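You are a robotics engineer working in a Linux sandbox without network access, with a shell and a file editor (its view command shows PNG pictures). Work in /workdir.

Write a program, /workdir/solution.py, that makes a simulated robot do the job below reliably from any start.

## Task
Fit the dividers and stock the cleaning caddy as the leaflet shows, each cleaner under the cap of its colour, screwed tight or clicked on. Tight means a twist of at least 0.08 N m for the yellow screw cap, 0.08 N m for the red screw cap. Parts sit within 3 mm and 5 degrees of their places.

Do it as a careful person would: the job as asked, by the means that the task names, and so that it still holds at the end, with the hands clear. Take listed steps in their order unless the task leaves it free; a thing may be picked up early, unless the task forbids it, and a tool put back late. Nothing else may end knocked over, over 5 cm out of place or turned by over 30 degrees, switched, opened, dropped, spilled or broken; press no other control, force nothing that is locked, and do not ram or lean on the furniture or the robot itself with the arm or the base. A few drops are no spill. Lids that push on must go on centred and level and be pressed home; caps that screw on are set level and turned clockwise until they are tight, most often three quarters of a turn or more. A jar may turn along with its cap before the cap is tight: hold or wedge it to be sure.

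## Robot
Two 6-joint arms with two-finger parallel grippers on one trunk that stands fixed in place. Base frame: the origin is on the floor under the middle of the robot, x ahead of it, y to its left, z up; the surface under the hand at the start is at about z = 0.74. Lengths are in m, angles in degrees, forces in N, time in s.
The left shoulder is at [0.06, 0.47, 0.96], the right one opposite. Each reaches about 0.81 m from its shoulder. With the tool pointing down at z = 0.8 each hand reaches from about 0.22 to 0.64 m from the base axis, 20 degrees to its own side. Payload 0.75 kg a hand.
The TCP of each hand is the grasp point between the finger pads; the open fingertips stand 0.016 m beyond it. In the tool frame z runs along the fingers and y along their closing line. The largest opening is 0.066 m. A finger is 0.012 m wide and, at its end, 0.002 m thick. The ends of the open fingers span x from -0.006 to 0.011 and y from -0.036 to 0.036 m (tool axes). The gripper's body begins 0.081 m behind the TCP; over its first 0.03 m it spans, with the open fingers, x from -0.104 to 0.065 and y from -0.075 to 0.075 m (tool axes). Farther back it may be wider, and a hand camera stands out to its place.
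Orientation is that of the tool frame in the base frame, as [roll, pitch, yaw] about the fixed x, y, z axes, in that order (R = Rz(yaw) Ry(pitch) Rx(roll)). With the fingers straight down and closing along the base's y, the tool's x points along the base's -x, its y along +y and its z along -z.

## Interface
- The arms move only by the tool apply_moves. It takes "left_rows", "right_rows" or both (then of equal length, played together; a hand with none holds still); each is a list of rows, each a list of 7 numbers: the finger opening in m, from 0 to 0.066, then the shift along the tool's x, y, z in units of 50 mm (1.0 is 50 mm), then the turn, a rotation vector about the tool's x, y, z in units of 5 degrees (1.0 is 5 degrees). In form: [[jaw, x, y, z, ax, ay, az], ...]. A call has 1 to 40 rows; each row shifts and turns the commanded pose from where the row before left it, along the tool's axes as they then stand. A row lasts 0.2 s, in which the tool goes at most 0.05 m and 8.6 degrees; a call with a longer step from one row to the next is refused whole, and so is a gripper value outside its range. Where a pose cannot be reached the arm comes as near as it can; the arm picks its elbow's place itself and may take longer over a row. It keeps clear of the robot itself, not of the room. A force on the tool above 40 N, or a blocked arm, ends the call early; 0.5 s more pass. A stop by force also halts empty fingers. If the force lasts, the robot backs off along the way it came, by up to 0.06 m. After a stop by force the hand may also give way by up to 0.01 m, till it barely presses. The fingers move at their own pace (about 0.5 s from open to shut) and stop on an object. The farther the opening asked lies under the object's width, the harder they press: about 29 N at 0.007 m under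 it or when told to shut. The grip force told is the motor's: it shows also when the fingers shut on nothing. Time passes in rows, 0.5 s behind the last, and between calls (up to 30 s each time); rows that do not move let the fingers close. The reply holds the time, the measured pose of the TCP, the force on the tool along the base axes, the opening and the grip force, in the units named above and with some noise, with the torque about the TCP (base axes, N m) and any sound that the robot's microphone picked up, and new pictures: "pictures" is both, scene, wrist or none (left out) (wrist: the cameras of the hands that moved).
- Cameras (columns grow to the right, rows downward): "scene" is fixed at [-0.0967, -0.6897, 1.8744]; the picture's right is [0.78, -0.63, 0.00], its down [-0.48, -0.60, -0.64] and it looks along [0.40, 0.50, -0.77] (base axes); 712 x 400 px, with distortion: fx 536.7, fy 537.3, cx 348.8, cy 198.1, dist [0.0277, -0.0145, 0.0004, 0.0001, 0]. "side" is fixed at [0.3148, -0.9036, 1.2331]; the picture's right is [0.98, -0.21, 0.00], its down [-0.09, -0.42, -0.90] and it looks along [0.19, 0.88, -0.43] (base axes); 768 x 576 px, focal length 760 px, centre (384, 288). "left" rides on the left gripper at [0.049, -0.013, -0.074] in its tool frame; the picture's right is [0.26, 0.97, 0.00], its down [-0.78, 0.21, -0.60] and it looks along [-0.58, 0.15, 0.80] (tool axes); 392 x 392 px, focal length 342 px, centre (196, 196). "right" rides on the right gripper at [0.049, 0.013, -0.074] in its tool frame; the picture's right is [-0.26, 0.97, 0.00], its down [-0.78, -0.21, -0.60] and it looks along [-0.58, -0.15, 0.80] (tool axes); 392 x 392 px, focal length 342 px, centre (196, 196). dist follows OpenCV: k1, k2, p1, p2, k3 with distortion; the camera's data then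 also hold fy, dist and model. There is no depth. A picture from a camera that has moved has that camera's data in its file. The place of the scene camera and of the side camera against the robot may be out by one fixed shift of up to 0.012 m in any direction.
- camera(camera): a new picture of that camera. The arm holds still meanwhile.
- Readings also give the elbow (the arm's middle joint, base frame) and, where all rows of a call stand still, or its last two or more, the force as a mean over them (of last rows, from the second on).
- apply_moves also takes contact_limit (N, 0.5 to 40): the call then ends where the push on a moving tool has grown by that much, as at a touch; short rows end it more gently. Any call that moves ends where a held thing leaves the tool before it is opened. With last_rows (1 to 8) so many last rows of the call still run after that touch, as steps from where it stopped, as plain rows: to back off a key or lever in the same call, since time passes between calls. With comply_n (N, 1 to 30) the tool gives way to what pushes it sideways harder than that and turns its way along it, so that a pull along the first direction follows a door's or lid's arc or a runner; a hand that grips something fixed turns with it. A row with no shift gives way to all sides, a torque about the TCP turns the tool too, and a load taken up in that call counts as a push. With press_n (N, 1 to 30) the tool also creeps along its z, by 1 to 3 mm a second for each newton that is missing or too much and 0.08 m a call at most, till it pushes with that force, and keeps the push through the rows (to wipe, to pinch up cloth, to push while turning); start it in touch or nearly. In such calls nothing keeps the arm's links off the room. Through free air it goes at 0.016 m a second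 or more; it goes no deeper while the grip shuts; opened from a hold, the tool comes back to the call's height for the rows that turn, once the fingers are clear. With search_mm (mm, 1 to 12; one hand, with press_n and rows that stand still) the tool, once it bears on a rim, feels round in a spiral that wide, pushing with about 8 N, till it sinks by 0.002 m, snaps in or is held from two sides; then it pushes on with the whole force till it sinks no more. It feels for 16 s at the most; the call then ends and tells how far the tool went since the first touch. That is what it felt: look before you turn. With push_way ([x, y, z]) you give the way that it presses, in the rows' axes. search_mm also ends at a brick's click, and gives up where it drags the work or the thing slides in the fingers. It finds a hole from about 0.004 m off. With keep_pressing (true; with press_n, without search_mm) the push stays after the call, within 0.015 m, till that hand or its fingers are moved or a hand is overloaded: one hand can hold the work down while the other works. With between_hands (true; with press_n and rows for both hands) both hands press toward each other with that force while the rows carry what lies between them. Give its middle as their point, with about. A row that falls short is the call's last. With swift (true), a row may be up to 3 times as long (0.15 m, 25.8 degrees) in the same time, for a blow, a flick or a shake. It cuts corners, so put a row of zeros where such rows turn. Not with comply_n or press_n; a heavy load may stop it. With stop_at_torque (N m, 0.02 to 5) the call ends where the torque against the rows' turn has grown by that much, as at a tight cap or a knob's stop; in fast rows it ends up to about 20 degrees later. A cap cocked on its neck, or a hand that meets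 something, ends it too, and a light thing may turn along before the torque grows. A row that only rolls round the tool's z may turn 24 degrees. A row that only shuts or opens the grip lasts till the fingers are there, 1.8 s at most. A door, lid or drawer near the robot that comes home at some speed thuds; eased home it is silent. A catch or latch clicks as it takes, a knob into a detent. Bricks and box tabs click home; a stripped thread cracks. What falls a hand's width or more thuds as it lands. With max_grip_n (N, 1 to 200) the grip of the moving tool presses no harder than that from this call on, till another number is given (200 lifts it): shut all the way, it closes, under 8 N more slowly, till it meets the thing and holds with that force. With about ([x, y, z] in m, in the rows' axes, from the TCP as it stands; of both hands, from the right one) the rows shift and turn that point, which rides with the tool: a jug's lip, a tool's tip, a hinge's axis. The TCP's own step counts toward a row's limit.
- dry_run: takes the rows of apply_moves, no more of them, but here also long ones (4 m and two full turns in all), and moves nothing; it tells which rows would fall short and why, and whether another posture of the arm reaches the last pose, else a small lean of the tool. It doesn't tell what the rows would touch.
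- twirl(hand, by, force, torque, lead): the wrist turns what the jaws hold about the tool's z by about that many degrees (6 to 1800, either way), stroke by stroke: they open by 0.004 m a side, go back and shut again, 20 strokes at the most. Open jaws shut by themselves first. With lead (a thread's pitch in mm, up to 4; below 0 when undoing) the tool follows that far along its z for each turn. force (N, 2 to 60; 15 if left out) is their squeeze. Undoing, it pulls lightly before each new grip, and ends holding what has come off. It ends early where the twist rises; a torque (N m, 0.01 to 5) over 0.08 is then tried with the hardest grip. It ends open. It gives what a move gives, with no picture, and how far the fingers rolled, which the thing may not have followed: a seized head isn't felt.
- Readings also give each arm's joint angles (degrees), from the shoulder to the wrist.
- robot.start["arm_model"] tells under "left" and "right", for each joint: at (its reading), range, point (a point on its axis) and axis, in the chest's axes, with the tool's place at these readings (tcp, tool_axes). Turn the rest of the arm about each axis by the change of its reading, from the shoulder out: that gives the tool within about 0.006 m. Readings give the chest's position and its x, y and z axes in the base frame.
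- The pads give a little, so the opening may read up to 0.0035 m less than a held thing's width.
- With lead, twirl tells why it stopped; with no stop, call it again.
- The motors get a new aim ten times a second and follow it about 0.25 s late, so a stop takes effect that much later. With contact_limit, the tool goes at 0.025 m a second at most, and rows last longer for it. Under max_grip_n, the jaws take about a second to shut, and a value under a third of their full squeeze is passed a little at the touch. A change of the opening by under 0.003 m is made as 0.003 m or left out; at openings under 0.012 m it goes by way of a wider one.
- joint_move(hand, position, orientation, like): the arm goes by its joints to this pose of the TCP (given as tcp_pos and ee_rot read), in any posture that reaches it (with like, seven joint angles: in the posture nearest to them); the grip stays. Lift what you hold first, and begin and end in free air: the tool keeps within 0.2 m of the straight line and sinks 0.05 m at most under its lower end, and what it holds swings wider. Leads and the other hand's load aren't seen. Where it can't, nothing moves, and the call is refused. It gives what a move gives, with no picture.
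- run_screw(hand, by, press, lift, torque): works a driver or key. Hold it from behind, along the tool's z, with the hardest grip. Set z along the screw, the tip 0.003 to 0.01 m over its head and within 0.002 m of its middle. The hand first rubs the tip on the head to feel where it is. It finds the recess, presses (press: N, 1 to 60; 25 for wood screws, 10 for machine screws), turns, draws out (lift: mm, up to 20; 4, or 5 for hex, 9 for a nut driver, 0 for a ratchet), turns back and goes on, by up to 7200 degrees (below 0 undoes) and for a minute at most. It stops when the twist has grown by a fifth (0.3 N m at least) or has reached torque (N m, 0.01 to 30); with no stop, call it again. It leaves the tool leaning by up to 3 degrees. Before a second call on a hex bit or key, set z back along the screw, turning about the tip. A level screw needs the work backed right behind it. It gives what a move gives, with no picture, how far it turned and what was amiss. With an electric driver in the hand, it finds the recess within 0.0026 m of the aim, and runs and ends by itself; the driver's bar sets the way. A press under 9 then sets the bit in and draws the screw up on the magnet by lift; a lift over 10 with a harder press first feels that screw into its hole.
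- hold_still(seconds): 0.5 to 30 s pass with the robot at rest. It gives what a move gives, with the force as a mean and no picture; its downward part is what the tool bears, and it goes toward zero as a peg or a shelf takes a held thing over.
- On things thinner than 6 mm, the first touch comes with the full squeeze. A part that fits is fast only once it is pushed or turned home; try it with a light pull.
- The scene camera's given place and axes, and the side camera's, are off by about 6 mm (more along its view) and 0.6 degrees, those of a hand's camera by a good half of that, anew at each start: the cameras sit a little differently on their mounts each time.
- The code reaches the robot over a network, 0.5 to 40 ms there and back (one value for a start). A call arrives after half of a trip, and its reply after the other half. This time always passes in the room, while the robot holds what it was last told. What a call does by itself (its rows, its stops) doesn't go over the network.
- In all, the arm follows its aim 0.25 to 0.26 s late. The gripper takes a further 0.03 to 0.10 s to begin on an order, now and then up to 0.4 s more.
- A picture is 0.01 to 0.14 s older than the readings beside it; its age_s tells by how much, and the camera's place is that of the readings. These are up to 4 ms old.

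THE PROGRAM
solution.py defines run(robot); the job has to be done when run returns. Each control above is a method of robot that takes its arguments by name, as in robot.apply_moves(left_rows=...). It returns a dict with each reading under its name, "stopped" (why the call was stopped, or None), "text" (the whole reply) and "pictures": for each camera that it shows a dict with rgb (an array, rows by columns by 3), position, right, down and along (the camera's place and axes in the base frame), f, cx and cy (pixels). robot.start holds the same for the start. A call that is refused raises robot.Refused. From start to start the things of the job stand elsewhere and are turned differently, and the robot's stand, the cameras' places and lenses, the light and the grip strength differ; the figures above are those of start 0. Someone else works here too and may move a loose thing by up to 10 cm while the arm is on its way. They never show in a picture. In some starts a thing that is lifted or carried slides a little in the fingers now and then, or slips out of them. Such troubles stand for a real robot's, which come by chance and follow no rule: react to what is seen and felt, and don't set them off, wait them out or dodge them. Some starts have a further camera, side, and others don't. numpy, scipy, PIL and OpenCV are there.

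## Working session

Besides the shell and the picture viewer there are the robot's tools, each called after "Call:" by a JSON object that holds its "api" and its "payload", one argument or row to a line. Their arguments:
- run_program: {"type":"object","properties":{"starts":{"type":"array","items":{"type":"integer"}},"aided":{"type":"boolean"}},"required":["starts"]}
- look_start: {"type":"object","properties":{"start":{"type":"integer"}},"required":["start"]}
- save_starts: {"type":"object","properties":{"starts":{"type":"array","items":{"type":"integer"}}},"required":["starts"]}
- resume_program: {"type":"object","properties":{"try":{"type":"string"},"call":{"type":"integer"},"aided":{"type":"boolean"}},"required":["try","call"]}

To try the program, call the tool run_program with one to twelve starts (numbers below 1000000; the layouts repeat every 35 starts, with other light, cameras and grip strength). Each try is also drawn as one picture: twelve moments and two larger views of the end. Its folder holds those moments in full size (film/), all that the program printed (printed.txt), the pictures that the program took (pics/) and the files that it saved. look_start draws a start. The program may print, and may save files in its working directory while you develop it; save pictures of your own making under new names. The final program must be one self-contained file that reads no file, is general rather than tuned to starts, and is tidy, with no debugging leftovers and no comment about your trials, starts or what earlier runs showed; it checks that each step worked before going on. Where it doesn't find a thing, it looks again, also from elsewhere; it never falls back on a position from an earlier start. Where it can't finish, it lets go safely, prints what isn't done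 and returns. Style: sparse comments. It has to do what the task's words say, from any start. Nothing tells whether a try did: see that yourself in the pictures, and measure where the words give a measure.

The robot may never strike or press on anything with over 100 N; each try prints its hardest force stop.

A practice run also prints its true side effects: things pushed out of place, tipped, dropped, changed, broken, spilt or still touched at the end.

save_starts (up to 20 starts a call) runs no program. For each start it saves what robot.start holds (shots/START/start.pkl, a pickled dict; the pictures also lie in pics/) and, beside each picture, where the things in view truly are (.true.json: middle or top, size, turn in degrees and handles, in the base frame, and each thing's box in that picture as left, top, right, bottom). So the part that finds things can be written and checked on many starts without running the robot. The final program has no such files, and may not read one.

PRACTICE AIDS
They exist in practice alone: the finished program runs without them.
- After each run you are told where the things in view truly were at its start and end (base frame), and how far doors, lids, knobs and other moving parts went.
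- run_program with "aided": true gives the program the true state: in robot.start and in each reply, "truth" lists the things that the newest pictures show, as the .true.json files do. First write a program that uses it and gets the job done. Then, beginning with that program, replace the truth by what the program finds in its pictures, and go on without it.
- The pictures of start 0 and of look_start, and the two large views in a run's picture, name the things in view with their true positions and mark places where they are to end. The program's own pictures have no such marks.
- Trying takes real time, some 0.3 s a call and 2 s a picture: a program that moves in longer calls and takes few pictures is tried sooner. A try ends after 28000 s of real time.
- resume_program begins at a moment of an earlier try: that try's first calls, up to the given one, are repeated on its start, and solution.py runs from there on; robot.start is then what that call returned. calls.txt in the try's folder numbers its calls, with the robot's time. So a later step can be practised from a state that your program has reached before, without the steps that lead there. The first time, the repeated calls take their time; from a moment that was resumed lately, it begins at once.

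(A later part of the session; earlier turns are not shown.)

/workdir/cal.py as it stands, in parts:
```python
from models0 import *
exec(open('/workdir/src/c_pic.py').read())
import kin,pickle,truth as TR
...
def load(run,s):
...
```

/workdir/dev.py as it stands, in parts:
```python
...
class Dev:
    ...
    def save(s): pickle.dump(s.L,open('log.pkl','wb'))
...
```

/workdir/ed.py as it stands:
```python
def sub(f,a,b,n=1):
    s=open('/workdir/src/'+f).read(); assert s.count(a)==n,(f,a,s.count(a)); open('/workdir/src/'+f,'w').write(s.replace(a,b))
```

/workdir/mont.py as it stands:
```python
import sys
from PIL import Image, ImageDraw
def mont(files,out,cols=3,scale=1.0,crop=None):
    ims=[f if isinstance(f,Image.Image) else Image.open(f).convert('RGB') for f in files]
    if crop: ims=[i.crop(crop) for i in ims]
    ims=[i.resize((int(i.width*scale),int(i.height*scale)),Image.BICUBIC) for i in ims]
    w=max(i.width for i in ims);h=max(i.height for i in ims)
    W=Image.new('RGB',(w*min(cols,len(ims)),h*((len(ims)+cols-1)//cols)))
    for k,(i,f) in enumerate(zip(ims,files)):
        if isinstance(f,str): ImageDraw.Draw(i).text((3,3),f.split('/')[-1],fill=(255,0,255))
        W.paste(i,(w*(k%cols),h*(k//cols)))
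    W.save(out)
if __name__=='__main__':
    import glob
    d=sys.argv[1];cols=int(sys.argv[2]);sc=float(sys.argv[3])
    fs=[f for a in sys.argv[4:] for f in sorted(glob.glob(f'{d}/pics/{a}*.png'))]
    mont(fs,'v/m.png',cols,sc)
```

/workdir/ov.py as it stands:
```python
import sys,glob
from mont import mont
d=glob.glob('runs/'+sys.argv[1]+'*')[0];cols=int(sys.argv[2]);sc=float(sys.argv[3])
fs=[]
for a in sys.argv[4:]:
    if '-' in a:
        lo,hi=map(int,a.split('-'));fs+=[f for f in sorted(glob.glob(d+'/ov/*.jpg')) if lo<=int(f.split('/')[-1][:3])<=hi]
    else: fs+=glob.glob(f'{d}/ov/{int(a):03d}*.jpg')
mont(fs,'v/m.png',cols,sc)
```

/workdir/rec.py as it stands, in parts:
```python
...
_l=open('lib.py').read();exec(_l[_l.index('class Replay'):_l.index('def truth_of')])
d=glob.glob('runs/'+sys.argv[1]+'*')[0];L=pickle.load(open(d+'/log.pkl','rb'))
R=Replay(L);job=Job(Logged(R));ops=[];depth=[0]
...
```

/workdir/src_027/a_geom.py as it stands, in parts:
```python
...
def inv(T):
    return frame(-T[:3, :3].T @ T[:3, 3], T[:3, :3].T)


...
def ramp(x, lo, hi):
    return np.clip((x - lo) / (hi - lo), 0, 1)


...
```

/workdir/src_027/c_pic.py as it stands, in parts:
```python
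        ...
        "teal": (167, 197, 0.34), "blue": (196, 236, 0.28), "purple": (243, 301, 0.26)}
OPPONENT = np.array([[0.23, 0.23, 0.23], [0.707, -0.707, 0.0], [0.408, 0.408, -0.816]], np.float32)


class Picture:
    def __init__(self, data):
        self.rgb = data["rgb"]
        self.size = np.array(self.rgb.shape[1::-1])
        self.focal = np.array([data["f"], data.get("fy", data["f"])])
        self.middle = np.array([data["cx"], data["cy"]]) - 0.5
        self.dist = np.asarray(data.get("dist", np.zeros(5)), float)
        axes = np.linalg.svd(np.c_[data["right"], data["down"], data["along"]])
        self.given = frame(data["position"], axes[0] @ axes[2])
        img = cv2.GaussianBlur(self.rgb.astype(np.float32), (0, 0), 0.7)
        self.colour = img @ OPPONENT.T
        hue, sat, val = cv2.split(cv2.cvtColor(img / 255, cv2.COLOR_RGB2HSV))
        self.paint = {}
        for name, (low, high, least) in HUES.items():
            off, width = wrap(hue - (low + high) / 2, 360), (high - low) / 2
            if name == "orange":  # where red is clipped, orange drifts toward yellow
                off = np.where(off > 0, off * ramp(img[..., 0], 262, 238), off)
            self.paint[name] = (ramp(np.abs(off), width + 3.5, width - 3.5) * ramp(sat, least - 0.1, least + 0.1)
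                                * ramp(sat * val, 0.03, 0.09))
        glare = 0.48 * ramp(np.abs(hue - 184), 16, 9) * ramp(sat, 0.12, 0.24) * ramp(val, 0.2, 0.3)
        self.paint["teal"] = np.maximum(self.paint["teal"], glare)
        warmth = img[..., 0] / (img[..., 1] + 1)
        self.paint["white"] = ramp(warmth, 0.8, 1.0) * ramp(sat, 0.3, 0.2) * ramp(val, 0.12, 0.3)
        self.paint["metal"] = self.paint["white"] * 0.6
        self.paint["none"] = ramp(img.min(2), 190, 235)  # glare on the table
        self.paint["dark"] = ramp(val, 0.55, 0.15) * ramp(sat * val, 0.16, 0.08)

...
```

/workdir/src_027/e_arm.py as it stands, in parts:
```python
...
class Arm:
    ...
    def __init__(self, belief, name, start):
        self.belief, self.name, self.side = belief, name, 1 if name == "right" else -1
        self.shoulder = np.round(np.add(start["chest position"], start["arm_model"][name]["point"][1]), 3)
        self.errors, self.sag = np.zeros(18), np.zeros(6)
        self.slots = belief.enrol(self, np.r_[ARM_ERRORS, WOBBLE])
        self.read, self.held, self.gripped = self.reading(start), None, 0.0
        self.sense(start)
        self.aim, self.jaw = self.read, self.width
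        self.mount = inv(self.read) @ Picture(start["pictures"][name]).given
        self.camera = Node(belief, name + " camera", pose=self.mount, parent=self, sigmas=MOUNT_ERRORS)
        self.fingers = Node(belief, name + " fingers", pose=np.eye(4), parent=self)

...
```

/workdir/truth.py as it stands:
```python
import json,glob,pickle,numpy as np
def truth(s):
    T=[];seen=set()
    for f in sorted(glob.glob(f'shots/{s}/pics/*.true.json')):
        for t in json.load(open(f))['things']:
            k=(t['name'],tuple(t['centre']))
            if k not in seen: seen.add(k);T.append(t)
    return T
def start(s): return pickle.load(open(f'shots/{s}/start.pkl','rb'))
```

```bash
cd /workdir && grep -E "sees|refit|trouble|===" runs/027*/printed.txt | cut -c1-170 | head -50; python3 ov.py 027 3 1 34 36 47 49 108 110 2>/dev/null; ls runs/027*/ov | tr '\n' ' '
```

```text
=== prepare caddy True call 12 t 8.2
   [15] right sees caddy:0.73
   [24] left sees blue_can:1.00 caddy:0.49
   [26] left sees caddy:0.38
   [31] left sees purple_cap:0.93 caddy:0.44
   [32] right sees purple_cap:0.98 orange_cap:1.00 red_cap:1.00 yellow_cap:0.70 caddy:0.97
=== fetch_caddy caddy True call 32 t 41.1
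   [35] left sees purple_sha:0.80 blue_can:0.72 short_divi:0.25 long_divid:0.39
trouble: the long divider is not where it was
   [46] right sees purple_cap:0.97 blue_cap:0.97 orange_cap:0.97 green_cap:0.96 yellow_cap:0.65 red_cap:1.00 short_divi:0.78 caddy:0.57
   [48] left sees red_cap:0.86 green_cap:0.84 purple_cap:0.81 blue_cap:0.90 short_divi:0.75 short_divi:1.00 long_divid:0.97
   [50] left sees purple_sha:0.64 blue_can:0.71 short_divi:0.24 long_divid:0.36
trouble: the long divider is not where it was
   [61] right sees purple_cap:0.97 blue_cap:0.97 orange_cap:0.97 green_cap:0.96 yellow_cap:0.70 red_cap:0.95 caddy:0.60 short_divi:0.75
   [63] left sees red_cap:0.92 green_cap:0.82 purple_cap:0.80 blue_cap:0.86 short_divi:0.84 long_divid:0.97 short_divi:0.52
   [65] left sees purple_sha:0.70 short_divi:0.30 long_divid:0.36
trouble: the long divider is not where it was
   [76] right sees purple_cap:0.94 blue_cap:0.97 orange_cap:0.97 green_cap:0.96 yellow_cap:0.65 red_cap:1.00 caddy:0.61 short_divi:0.77
   [78] left sees red_cap:0.89 green_cap:0.76 purple_cap:0.78 blue_cap:0.93 short_divi:0.81 long_divid:0.96 short_divi:0.55
   [80] left sees purple_sha:0.67 blue_can:0.72 short_divi:0.29 long_divid:0.37
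trouble: the long divider is not where it was
   [91] right sees purple_cap:0.94 blue_cap:1.00 orange_cap:0.97 green_cap:0.96 yellow_cap:0.65 red_cap:1.00 caddy:0.60 short_divi:0.74
   [93] left sees red_cap:0.92 green_cap:0.80 purple_cap:0.81 blue_cap:0.91 short_divi:0.82 short_divi:0.78 long_divid:0.95
   [95] left sees purple_sha:0.74 short_divi:0.20 long_divid:0.35
trouble: the long divider is not where it was
   [106] right sees purple_cap:0.97 blue_cap:1.00 orange_cap:0.97 green_cap:0.96 yellow_cap:0.65 red_cap:0.95 caddy:0.61 short_divi:0.75
   [108] left sees red_cap:0.89 green_cap:0.76 purple_cap:0.82 blue_cap:0.86 short_divi:0.86 short_divi:0.78 long_divid:0.96
   [110] left sees purple_sha:0.72 short_divi:0.24 long_divid:0.36
trouble: the long divider is not where it was
=== fit_divider long divider False call 111 t 115.2
012l.jpg 012r.jpg 015r.jpg 024l.jpg 026l.jpg 031l.jpg 032r.jpg 035l.jpg 046r.jpg 048l.jpg 050l.jpg 061r.jpg 063l.jpg 065l.jpg 076r.jpg 078l.jpg 080l.jpg 091r.jpg 093l.jpg 095l.jpg 106r.jpg 108l.jpg 110l.jpg 
```

```bash
cd /workdir && python3 ov.py 027 3 1.2 24 26 31 35 48 50
```

```text
(no output)
```

View /workdir/v/m.png

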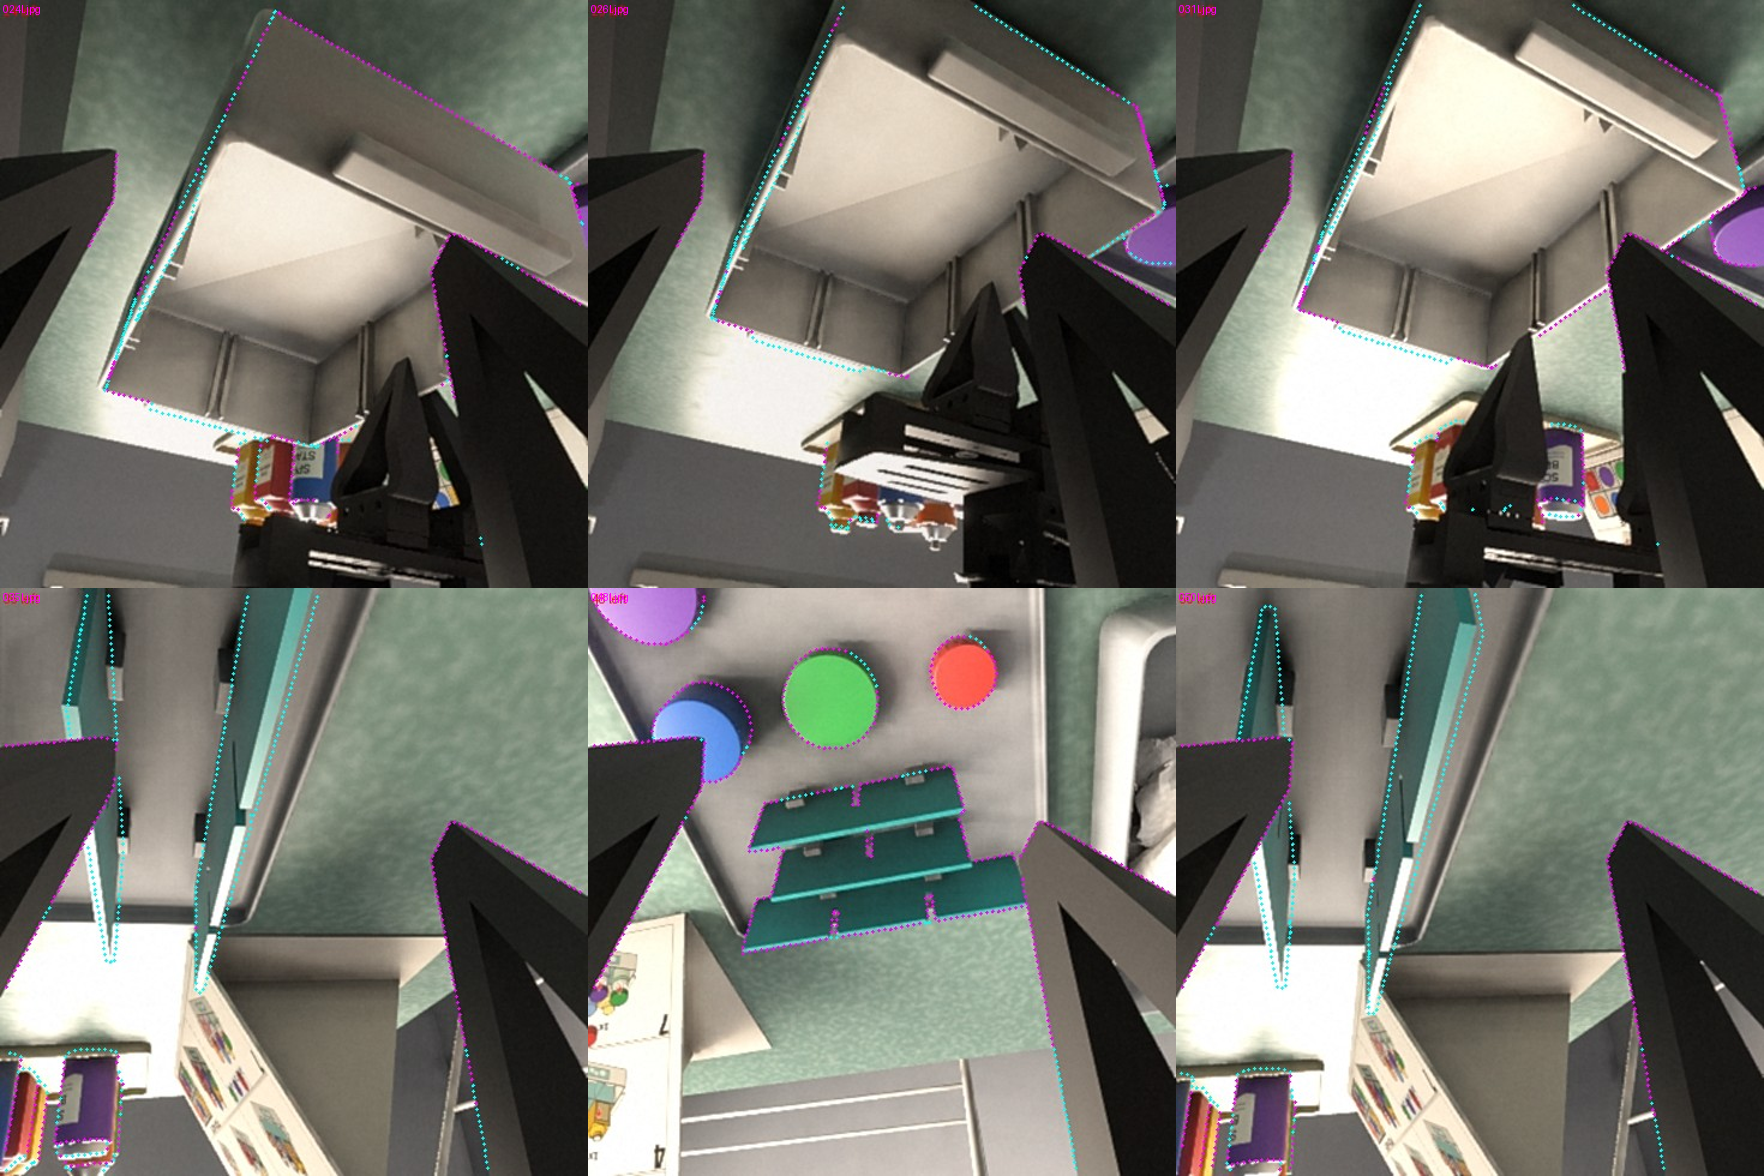

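```bash
cd /workdir && export OMP_NUM_THREADS=1; python3 rec.py 027 src_027 && cat > t22.py <<'E'
# python3 t22.py RUN call [x0 y0 x1 y1] : picture and paint maps
from lib import *
L=pickle.load(open(glob.glob('runs/'+sys.argv[1]+'*')[0]+'/log.pkl','rb'));ims=[]
for a in sys.argv[2:]:
    n,names=a.split(':');p=Picture(list(L[int(n)][2]['pictures'].values())[0]);ims.append(p.rgb)
    for name in names.split(','): ims.append(np.repeat((p.paint[name]*255).astype(np.uint8)[...,None],3,2))
k=3;ims+=[ims[0]*0]*(-len(ims)%k)
m=np.vstack([np.hstack(ims[i:i+k]) for i in range(0,len(ims),k)]);Image.fromarray(cv2.resize(m,None,fx=1.45,fy=1.45,interpolation=cv2.INTER_CUBIC)).save('v/m.png')
E
python3 t22.py 027 31:white,none 35:teal,none
```

```text
121 of 125 calls 116 ops
```

View /workdir/v/m.png

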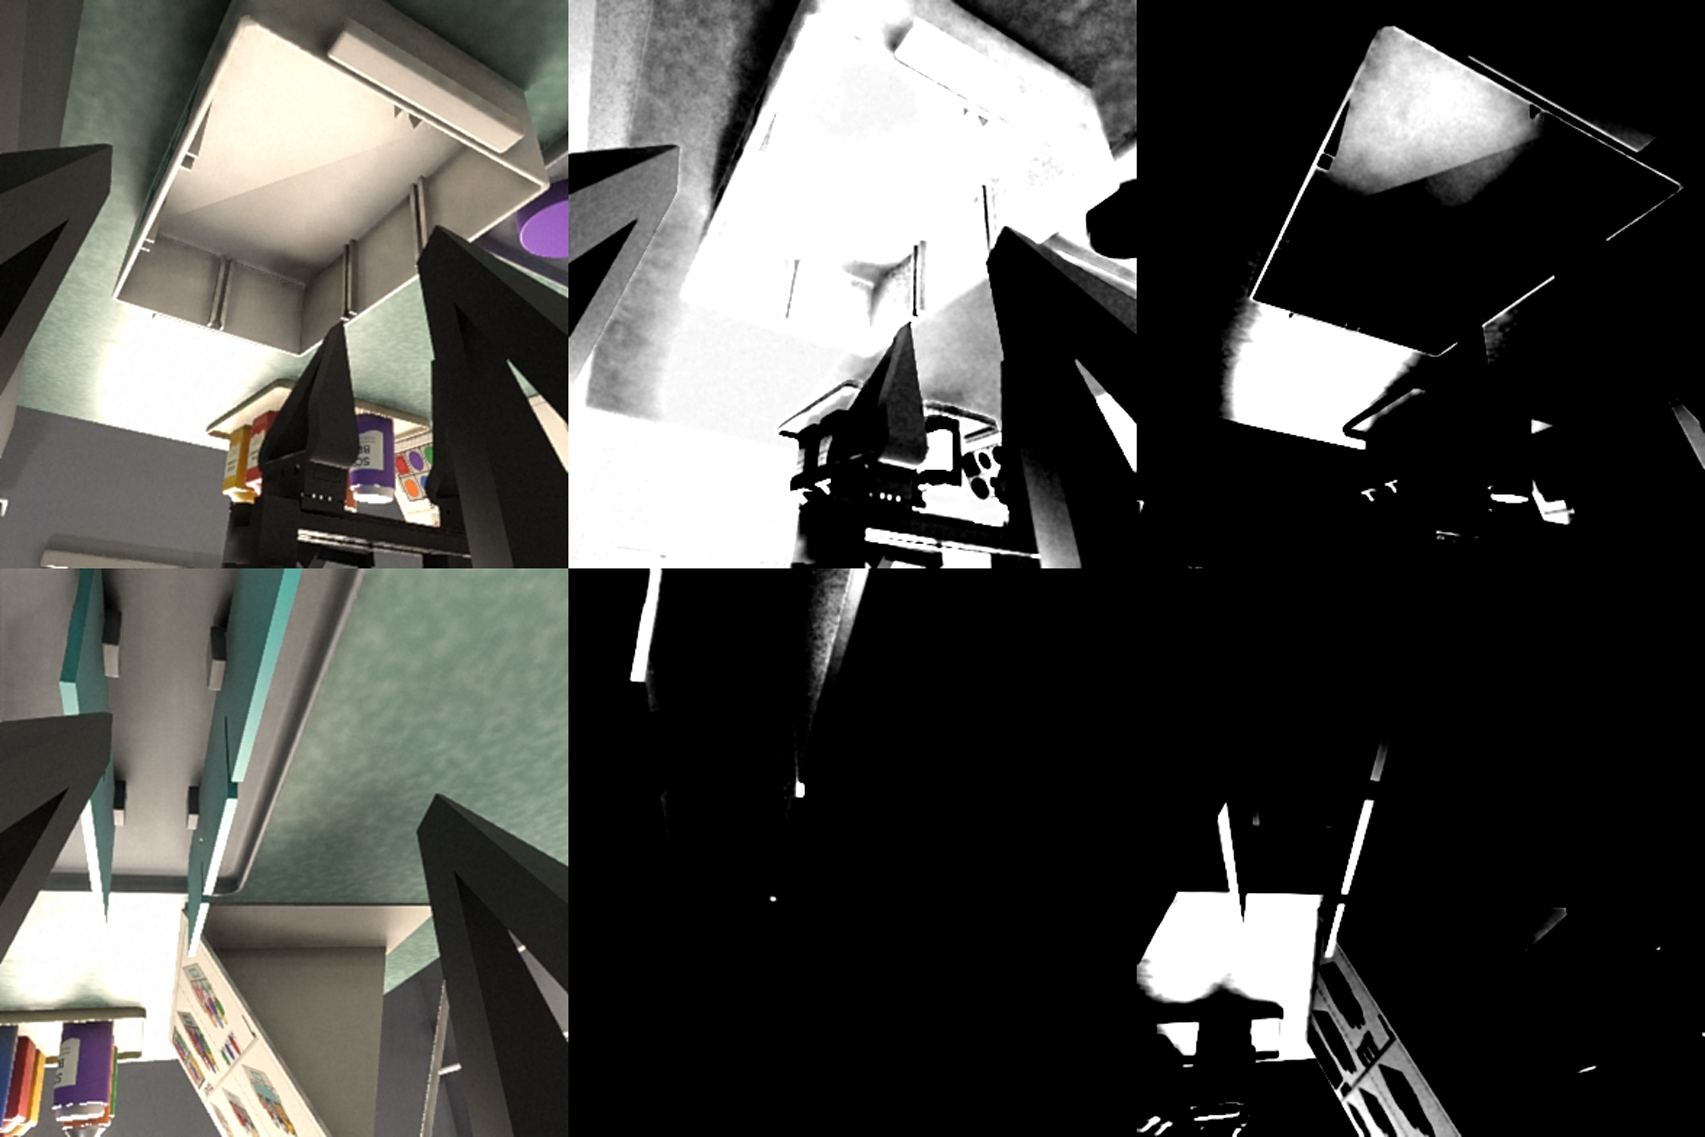

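```bash
cd /workdir && cat > t23.py <<'E'
from lib import *
def stats(rgb):
    im=cv2.GaussianBlur(rgb.astype(np.float32),(0,0),1.5)[::3,::3].reshape(-1,3);ok=(im.max(1)<235)&(im.min(1)>45);c=np.log(im[ok]);x=np.c_[c[:,0]-c[:,1],c[:,2]-c[:,1]]
    H,ex,ey=np.histogram2d(x[:,0],x[:,1],bins=120,range=[[-.6,.6]]*2);H=cv2.GaussianBlur(H,(0,0),1.5);out=[]
    for k in range(3):
        i,j=np.unravel_index(H.argmax(),H.shape);out.append('(%5.2f %5.2f %3.0f)'%(ex[i]+.005,ey[j]+.005,H.max()));H[max(0,i-7):i+8,max(0,j-7):j+8]=0
    return ' '.join(out)
for s in range(0,38,2):
    st=TR.start(s);print(s,'L',stats(st['pictures']['left']['rgb']),' R',stats(st['pictures']['right']['rgb']))
for d in sorted(glob.glob('runs/02[0-7]*')):
    try: L=pickle.load(open(d+'/log.pkl','rb'))
    except Exception: continue
    for h in('left','right'):
        ps=[r['pictures'][h]['rgb'] for n,k,r in L[1:14] if n=='camera' and h in r['pictures']]
        print(d,h,stats(np.vstack(ps)))
E
python3 t23.py
```

```text
0 L (-0.16 -0.10 263) ( 0.01 -0.02 183) (-0.08 -0.06   8)  R (-0.19 -0.08 185) ( 0.02 -0.06 180) ( 0.05 -0.16  49)
2 L (-0.20 -0.05 295) (-0.03  0.03 108) ( 0.01 -0.05  40)  R (-0.24 -0.07 282) (-0.02 -0.05 231) (-0.06  0.03  29)
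4 L (-0.18 -0.03 246) (-0.02  0.06 109) ( 0.02 -0.02  82)  R (-0.13 -0.08 307) ( 0.07 -0.07 122) ( 0.11 -0.16  44)
6 L (-0.18 -0.05 311) (-0.02  0.02 163) ( 0.01 -0.06  13)  R (-0.20 -0.06 203) (-0.01 -0.04 173) ( 0.04 -0.13  40)
8 L (-0.18 -0.08 274) (-0.02  0.01 206) ( 0.02 -0.07  11)  R ( 0.04 -0.06 244) (-0.15 -0.09 141) ( 0.08 -0.17  40)
10 L (-0.08  0.03 160) (-0.24 -0.05 110) (-0.01  0.01  12)  R (-0.25 -0.06 277) (-0.02 -0.04 143) ( 0.02 -0.14  45)
12 L (-0.17 -0.11 221) (-0.01 -0.03 132) ( 0.03 -0.11  26)  R (-0.22 -0.09 255) (-0.03 -0.06 134) ( 0.01 -0.17  39)
14 L (-0.01 -0.03  81) (-0.20 -0.07  71) (-0.08 -0.02  10)  R (-0.17 -0.10 243) ( 0.03 -0.07 120) ( 0.08 -0.18  48)
16 L (-0.19 -0.03 328) (-0.02 -0.01  82) (-0.04  0.08  31)  R (-0.16 -0.02 197) ( 0.03  0.01 140) ( 0.07 -0.09  45)
18 L (-0.22 -0.01 188) (-0.07  0.08 114) (-0.30  0.03  27)  R (-0.18 -0.04 206) ( 0.03 -0.04 124) (-0.02  0.04  40)
20 L ( 0.01 -0.01 437) (-0.16 -0.05  42) (-0.24 -0.04  16)  R (-0.21 -0.06 252) (-0.02 -0.02  90) ( 0.03 -0.14  32)
22 L (-0.15 -0.07 210) (-0.01 -0.01 197) ( 0.02 -0.08   9)  R (-0.16 -0.07 251) ( 0.02 -0.02  66) ( 0.08 -0.15  20)
24 L (-0.17 -0.04 195) (-0.01  0.04 167) ( 0.03 -0.04  51)  R (-0.17 -0.03 253) ( 0.03 -0.02 201) (-0.02  0.06  36)
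26 L (-0.20 -0.03 163) (-0.04  0.05 116) (-0.28 -0.01  51)  R (-0.24 -0.03 182) (-0.02 -0.01 161) (-0.06  0.09  24)
28 L ( 0.01  0.02 215) (-0.16 -0.07 129) ( 0.04 -0.06  53)  R (-0.18 -0.07 296) ( 0.02 -0.04 127) ( 0.06 -0.15  32)
30 L (-0.12 -0.06 201) ( 0.04  0.02 153) ( 0.09 -0.06  26)  R (-0.15 -0.07 232) ( 0.05 -0.04  93) (-0.02  0.05  27)
32 L (-0.27 -0.02 219) (-0.11  0.07 123) (-0.06 -0.02  93)  R (-0.28  0.03 210) (-0.06  0.05 197) (-0.12  0.15  49)
34 L (-0.17 -0.07 173) (-0.02  0.01 149) (-0.25 -0.04  28)  R (-0.01 -0.01 406) ( 0.03 -0.08  49) (-0.16 -0.11  32)
36 L (-0.10 -0.10 240) ( 0.06 -0.02 105) ( 0.10 -0.10  17)  R (-0.10 -0.08 227) ( 0.08 -0.05  75) ( 0.03  0.03  29)
runs/020_start6 left (-0.18 -0.05 1026) (-0.02  0.02 587) ( 0.02 -0.06 106)
runs/020_start6 right (-0.20 -0.06 822) (-0.01 -0.05 605) ( 0.05 -0.14 152)
runs/021_start11 left (-0.20 -0.05 985) (-0.02  0.03 542) ( 0.01 -0.05 221)
runs/021_start11 right (-0.19 -0.05 1073) ( 0.02 -0.03 508) ( 0.06 -0.13 140)
runs/022_start11 left (-0.20 -0.05 957) (-0.02  0.03 568) ( 0.01 -0.05 216)
runs/022_start11 right (-0.19 -0.05 1075) ( 0.02 -0.03 506) ( 0.06 -0.13 140)
runs/022_start15 left (-0.12 -0.12 838) ( 0.05 -0.05 626) ( 0.08 -0.13 102)
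runs/022_start15 right (-0.16 -0.14 643) ( 0.05 -0.12 464) ( 0.02 -0.04 154)
runs/022_start25 left (-0.21 -0.05 1034) (-0.04  0.02 394) (-0.02 -0.06  79)
runs/022_start25 right (-0.13 -0.07 1155) ( 0.07 -0.05 348) ( 0.11 -0.15 104)
runs/023_start11 left (-0.20 -0.05 957) (-0.02  0.03 568) ( 0.01 -0.05 218)
runs/023_start11 right (-0.19 -0.05 1071) ( 0.02 -0.03 508) ( 0.06 -0.13 141)
runs/024_start25 left (-0.21 -0.05 1039) (-0.04  0.02 394) (-0.02 -0.06  77)
runs/024_start25 right (-0.13 -0.07 1158) ( 0.07 -0.05 347) ( 0.11 -0.15 105)
runs/025_start25 left (-0.21 -0.05 1036) (-0.04  0.02 393) (-0.02 -0.06  78)
runs/025_start25 right (-0.13 -0.07 1161) ( 0.07 -0.05 349) ( 0.11 -0.15 102)
runs/026_start27 left (-0.17 -0.11 766) (-0.02 -0.03 398) ( 0.03 -0.11 103)
runs/026_start27 right (-0.15 -0.13 731) ( 0.02 -0.07 264) ( 0.07 -0.15 112)
runs/027_start43 left (-0.12 -0.12 930) ( 0.05 -0.05 486) ( 0.08 -0.13  79)
runs/027_start43 right (-0.15 -0.12 733) ( 0.04 -0.08 654) ( 0.10 -0.20 136)
```

```bash
cd /workdir && python3 - <<'E'
from ed import sub
sub('c_pic.py','''class Picture:
    def __init__(self, data):
''','''def white_balance(pictures):
    """The gains that give the table, the commonest green in these pictures, its own colour."""
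    pixels = np.vstack([cv2.GaussianBlur(data["rgb"].astype(np.float32), (0, 0), 1.5)[::3, ::3].reshape(-1, 3) for data in pictures])
    pixels = pixels[(pixels.max(1) < 235) & (pixels.min(1) > 45)]
    tints = np.log(pixels[:, ::2] / pixels[:, 1:2])
    tints = tints[np.abs(tints.mean(1) + 0.135) < 0.065]
    counts, reds, blues = np.histogram2d(*tints.T, bins=60, range=[(-0.45, 0.15), (-0.3, 0.3)])
    red, blue = np.unravel_index(cv2.GaussianBlur(counts, (0, 0), 1.5).argmax(), counts.shape)
    return np.exp(np.clip([TABLE_TINT[0] - reds[red], 0, TABLE_TINT[1] - blues[blue]], -0.15, 0.15)).astype(np.float32)


class Picture:
    def __init__(self, data, gains=np.ones(3, np.float32)):
''')
sub('c_pic.py','''        img = cv2.GaussianBlur(self.rgb.astype(np.float32), (0, 0), 0.7)
        self.colour = img @ OPPONENT.T
''','''        raw = cv2.GaussianBlur(self.rgb.astype(np.float32), (0, 0), 0.7)
        glare = ramp(raw.min(2), 190, 235)
        self.colour, img = raw @ OPPONENT.T, raw * (gains + glare[..., None] * (1 - gains))
''')
sub('c_pic.py','ramp(img[..., 0], 262, 238)','ramp(raw[..., 0], 262, 238)')
sub('c_pic.py','''        glare = 0.48 *''','''        sheen = 0.48 *''')
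sub('c_pic.py','''self.paint["teal"], glare)''','''self.paint["teal"], sheen)''')
sub('c_pic.py','''        self.paint["none"] = ramp(img.min(2), 190, 235)  # glare on the table
''','''        self.paint["none"] = glare
''')
sub('c_pic.py','''OPPONENT =''','''TABLE_TINT = (-0.19, -0.06)  # the logarithms of its red and its blue over its green
OPPONENT =''')
sub('e_arm.py','''        self.mount = inv(self.read) @ Picture(start["pictures"][name]).given
''','''        self.mount = inv(self.read) @ Picture(start["pictures"][name]).given
        self.gains = white_balance([start["pictures"][name]])
''')
E
cat > t24.py <<'E'
from lib import *
for d in sorted(glob.glob('runs/02[0-7]*')+glob.glob('runs/009*')):
    try: L=pickle.load(open(d+'/log.pkl','rb'))
    except Exception: continue
    print(d,end=' ')
    for h in('left','right'):
        ps=[r['pictures'][h] for n,k,r in L[1:14] if n=='camera' and h in r['pictures']]
        print(white_balance(ps)[::2],white_balance([L[0][2]['pictures'][h]])[::2],end=' | ')
    print()
for s in (14,20,32,36):
    print(s,[white_balance([TR.start(s)['pictures'][h]])[::2] for h in('left','right')])
E
python3 t24.py; sed -i "s/p=Picture(list(L\[int(n)\]\[2\]\['pictures'\].values())\[0\]);ims.append(p.rgb)/h,dd=list(L[int(n)][2]['pictures'].items())[0];g=white_balance([L[0][2]['pictures'][h]]);p=Picture(dd,g);ims.append((p.rgb*g).clip(0,255).astype(np.uint8))/" t22.py; python3 t22.py 027 31:white,none 35:teal,white
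```

```text
runs/009_start1 [  1.00   1.02] [  1.00   1.02] | [  1.05   0.98] [  1.06   0.97] | 
runs/009_start2 [  1.01   1.00] [  1.02   1.00] | [  1.04   1.02] [  1.06   1.02] | 
runs/009_start4 [  1.00   0.98] [  1.00   0.98] | [  0.95   1.03] [  0.95   1.03] | 
runs/009_start5 [  1.01   0.97] [  1.00   0.97] | [  1.01   0.94] [  1.00   0.94] | 
runs/009_start7 [  0.99   1.01] [  0.99   1.01] | [  1.04   0.98] [  1.04   0.98] | 
runs/009_start9 [  1.01   1.00] [  1.00   1.00] | [  0.99   1.04] [  0.99   1.04] | 
runs/020_start6 [  1.00   1.00] [  1.00   1.00] | [  1.02   1.01] [  1.02   1.01] | 
runs/021_start11 [  1.02   1.00] [  1.02   1.00] | [  1.01   1.00] [  1.01   1.00] | 
runs/022_start11 [  1.02   1.00] [  1.02   1.00] | [  1.01   1.00] [  1.01   1.00] | 
runs/022_start15 [  0.94   1.07] [  0.94   1.07] | [  0.98   1.09] [  0.98   1.09] | 
runs/022_start25 [  1.03   1.00] [  0.92   0.98] | [  0.95   1.02] [  0.95   1.02] | 
runs/023_start11 [  1.02   1.00] [  1.02   1.00] | [  1.01   1.00] [  1.01   1.00] | 
runs/024_start25 [  1.03   1.00] [  0.92   0.98] | [  0.95   1.02] [  0.95   1.02] | 
runs/025_start25 [  1.03   1.00] [  0.92   0.98] | [  0.95   1.02] [  0.95   1.02] | 
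runs/026_start27 [  0.99   1.06] [  0.99   1.06] | [  0.97   1.08] [  0.97   1.08] | 
runs/027_start43 [  0.94   1.07] [  0.94   1.07] | [  0.97   1.07] [  0.97   1.07] | 
14 [array([  1.02,   1.02], dtype=float32), array([  0.99,   1.05], dtype=float32)]
20 [array([  0.98,   1.00], dtype=float32), array([  1.03,   1.01], dtype=float32)]
32 [array([  1.09,   0.96], dtype=float32), array([  1.11,   0.92], dtype=float32)]
36 [array([  0.92,   1.05], dtype=float32), array([  0.92,   1.03], dtype=float32)]
```

View /workdir/v/m.png

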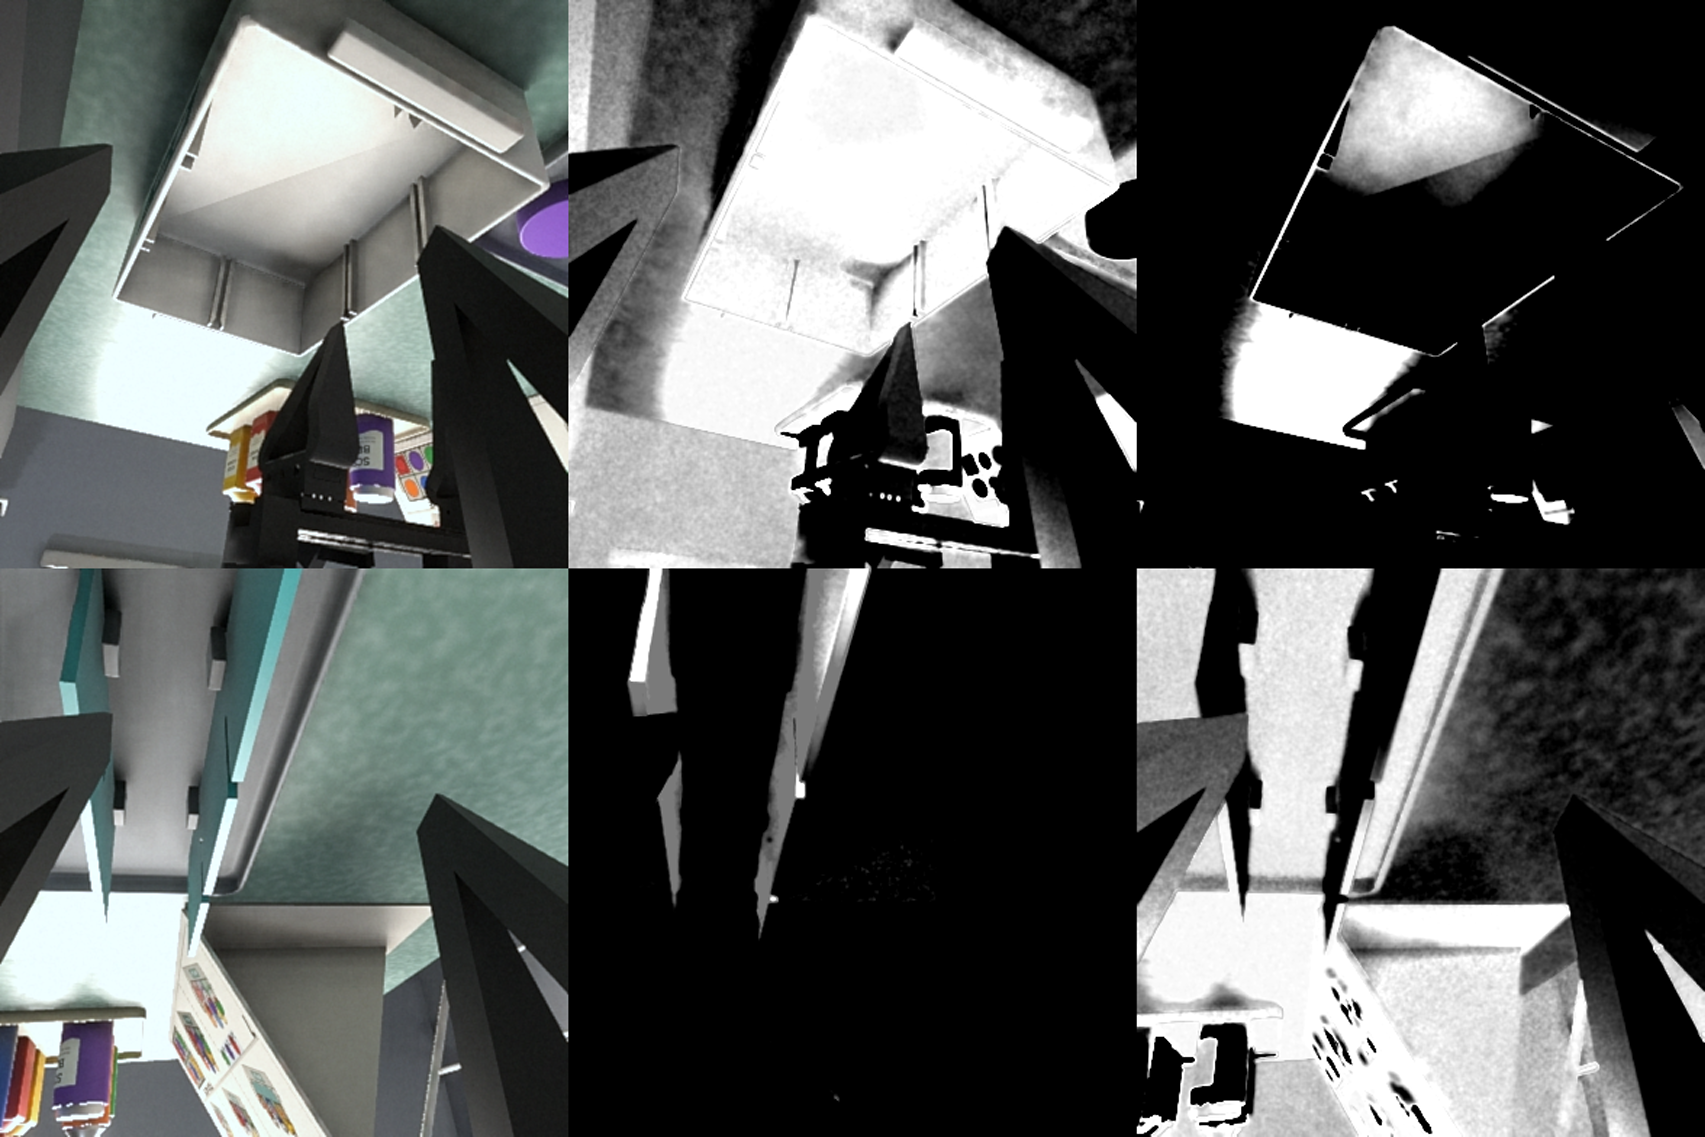

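```bash
cd /workdir && wc -l src/*.py && ls
```

```text
  124 src/a_geom.py
   74 src/b_things.py
  227 src/c_pic.py
  106 src/d_belief.py
  147 src/e_arm.py
  270 src/f_scene.py
  242 src/g_body.py
  115 src/h_search.py
  158 src/i_handle.py
  119 src/j_place.py
  119 src/k_caps.py
  275 src/l_job.py
 1976 total
__pycache__
build.py
cal.py
calposes.pkl
cams.py
dev.py
devrun.py
dims.json
ed.py
g.sh
kin.py
lib.py
models0.py
mont.py
ov.py
pics
rec.py
runs
shadow.py
shots
solution.py
src
src_020
src_026
src_027
start0
t1.py
t10.py
t11.py
t12.py
t13.py
t14.py
t15.py
t16.py
t17.py
t18.py
t19.py
t2.py
t20.py
t21.py
t22.py
t23.py
t24.py
t3.py
t4.py
t5.py
t6.py
t7.py
t8.py
t9.py
top.py
truth.py
v
views.py
x1.py
x2.py
x3.py
```

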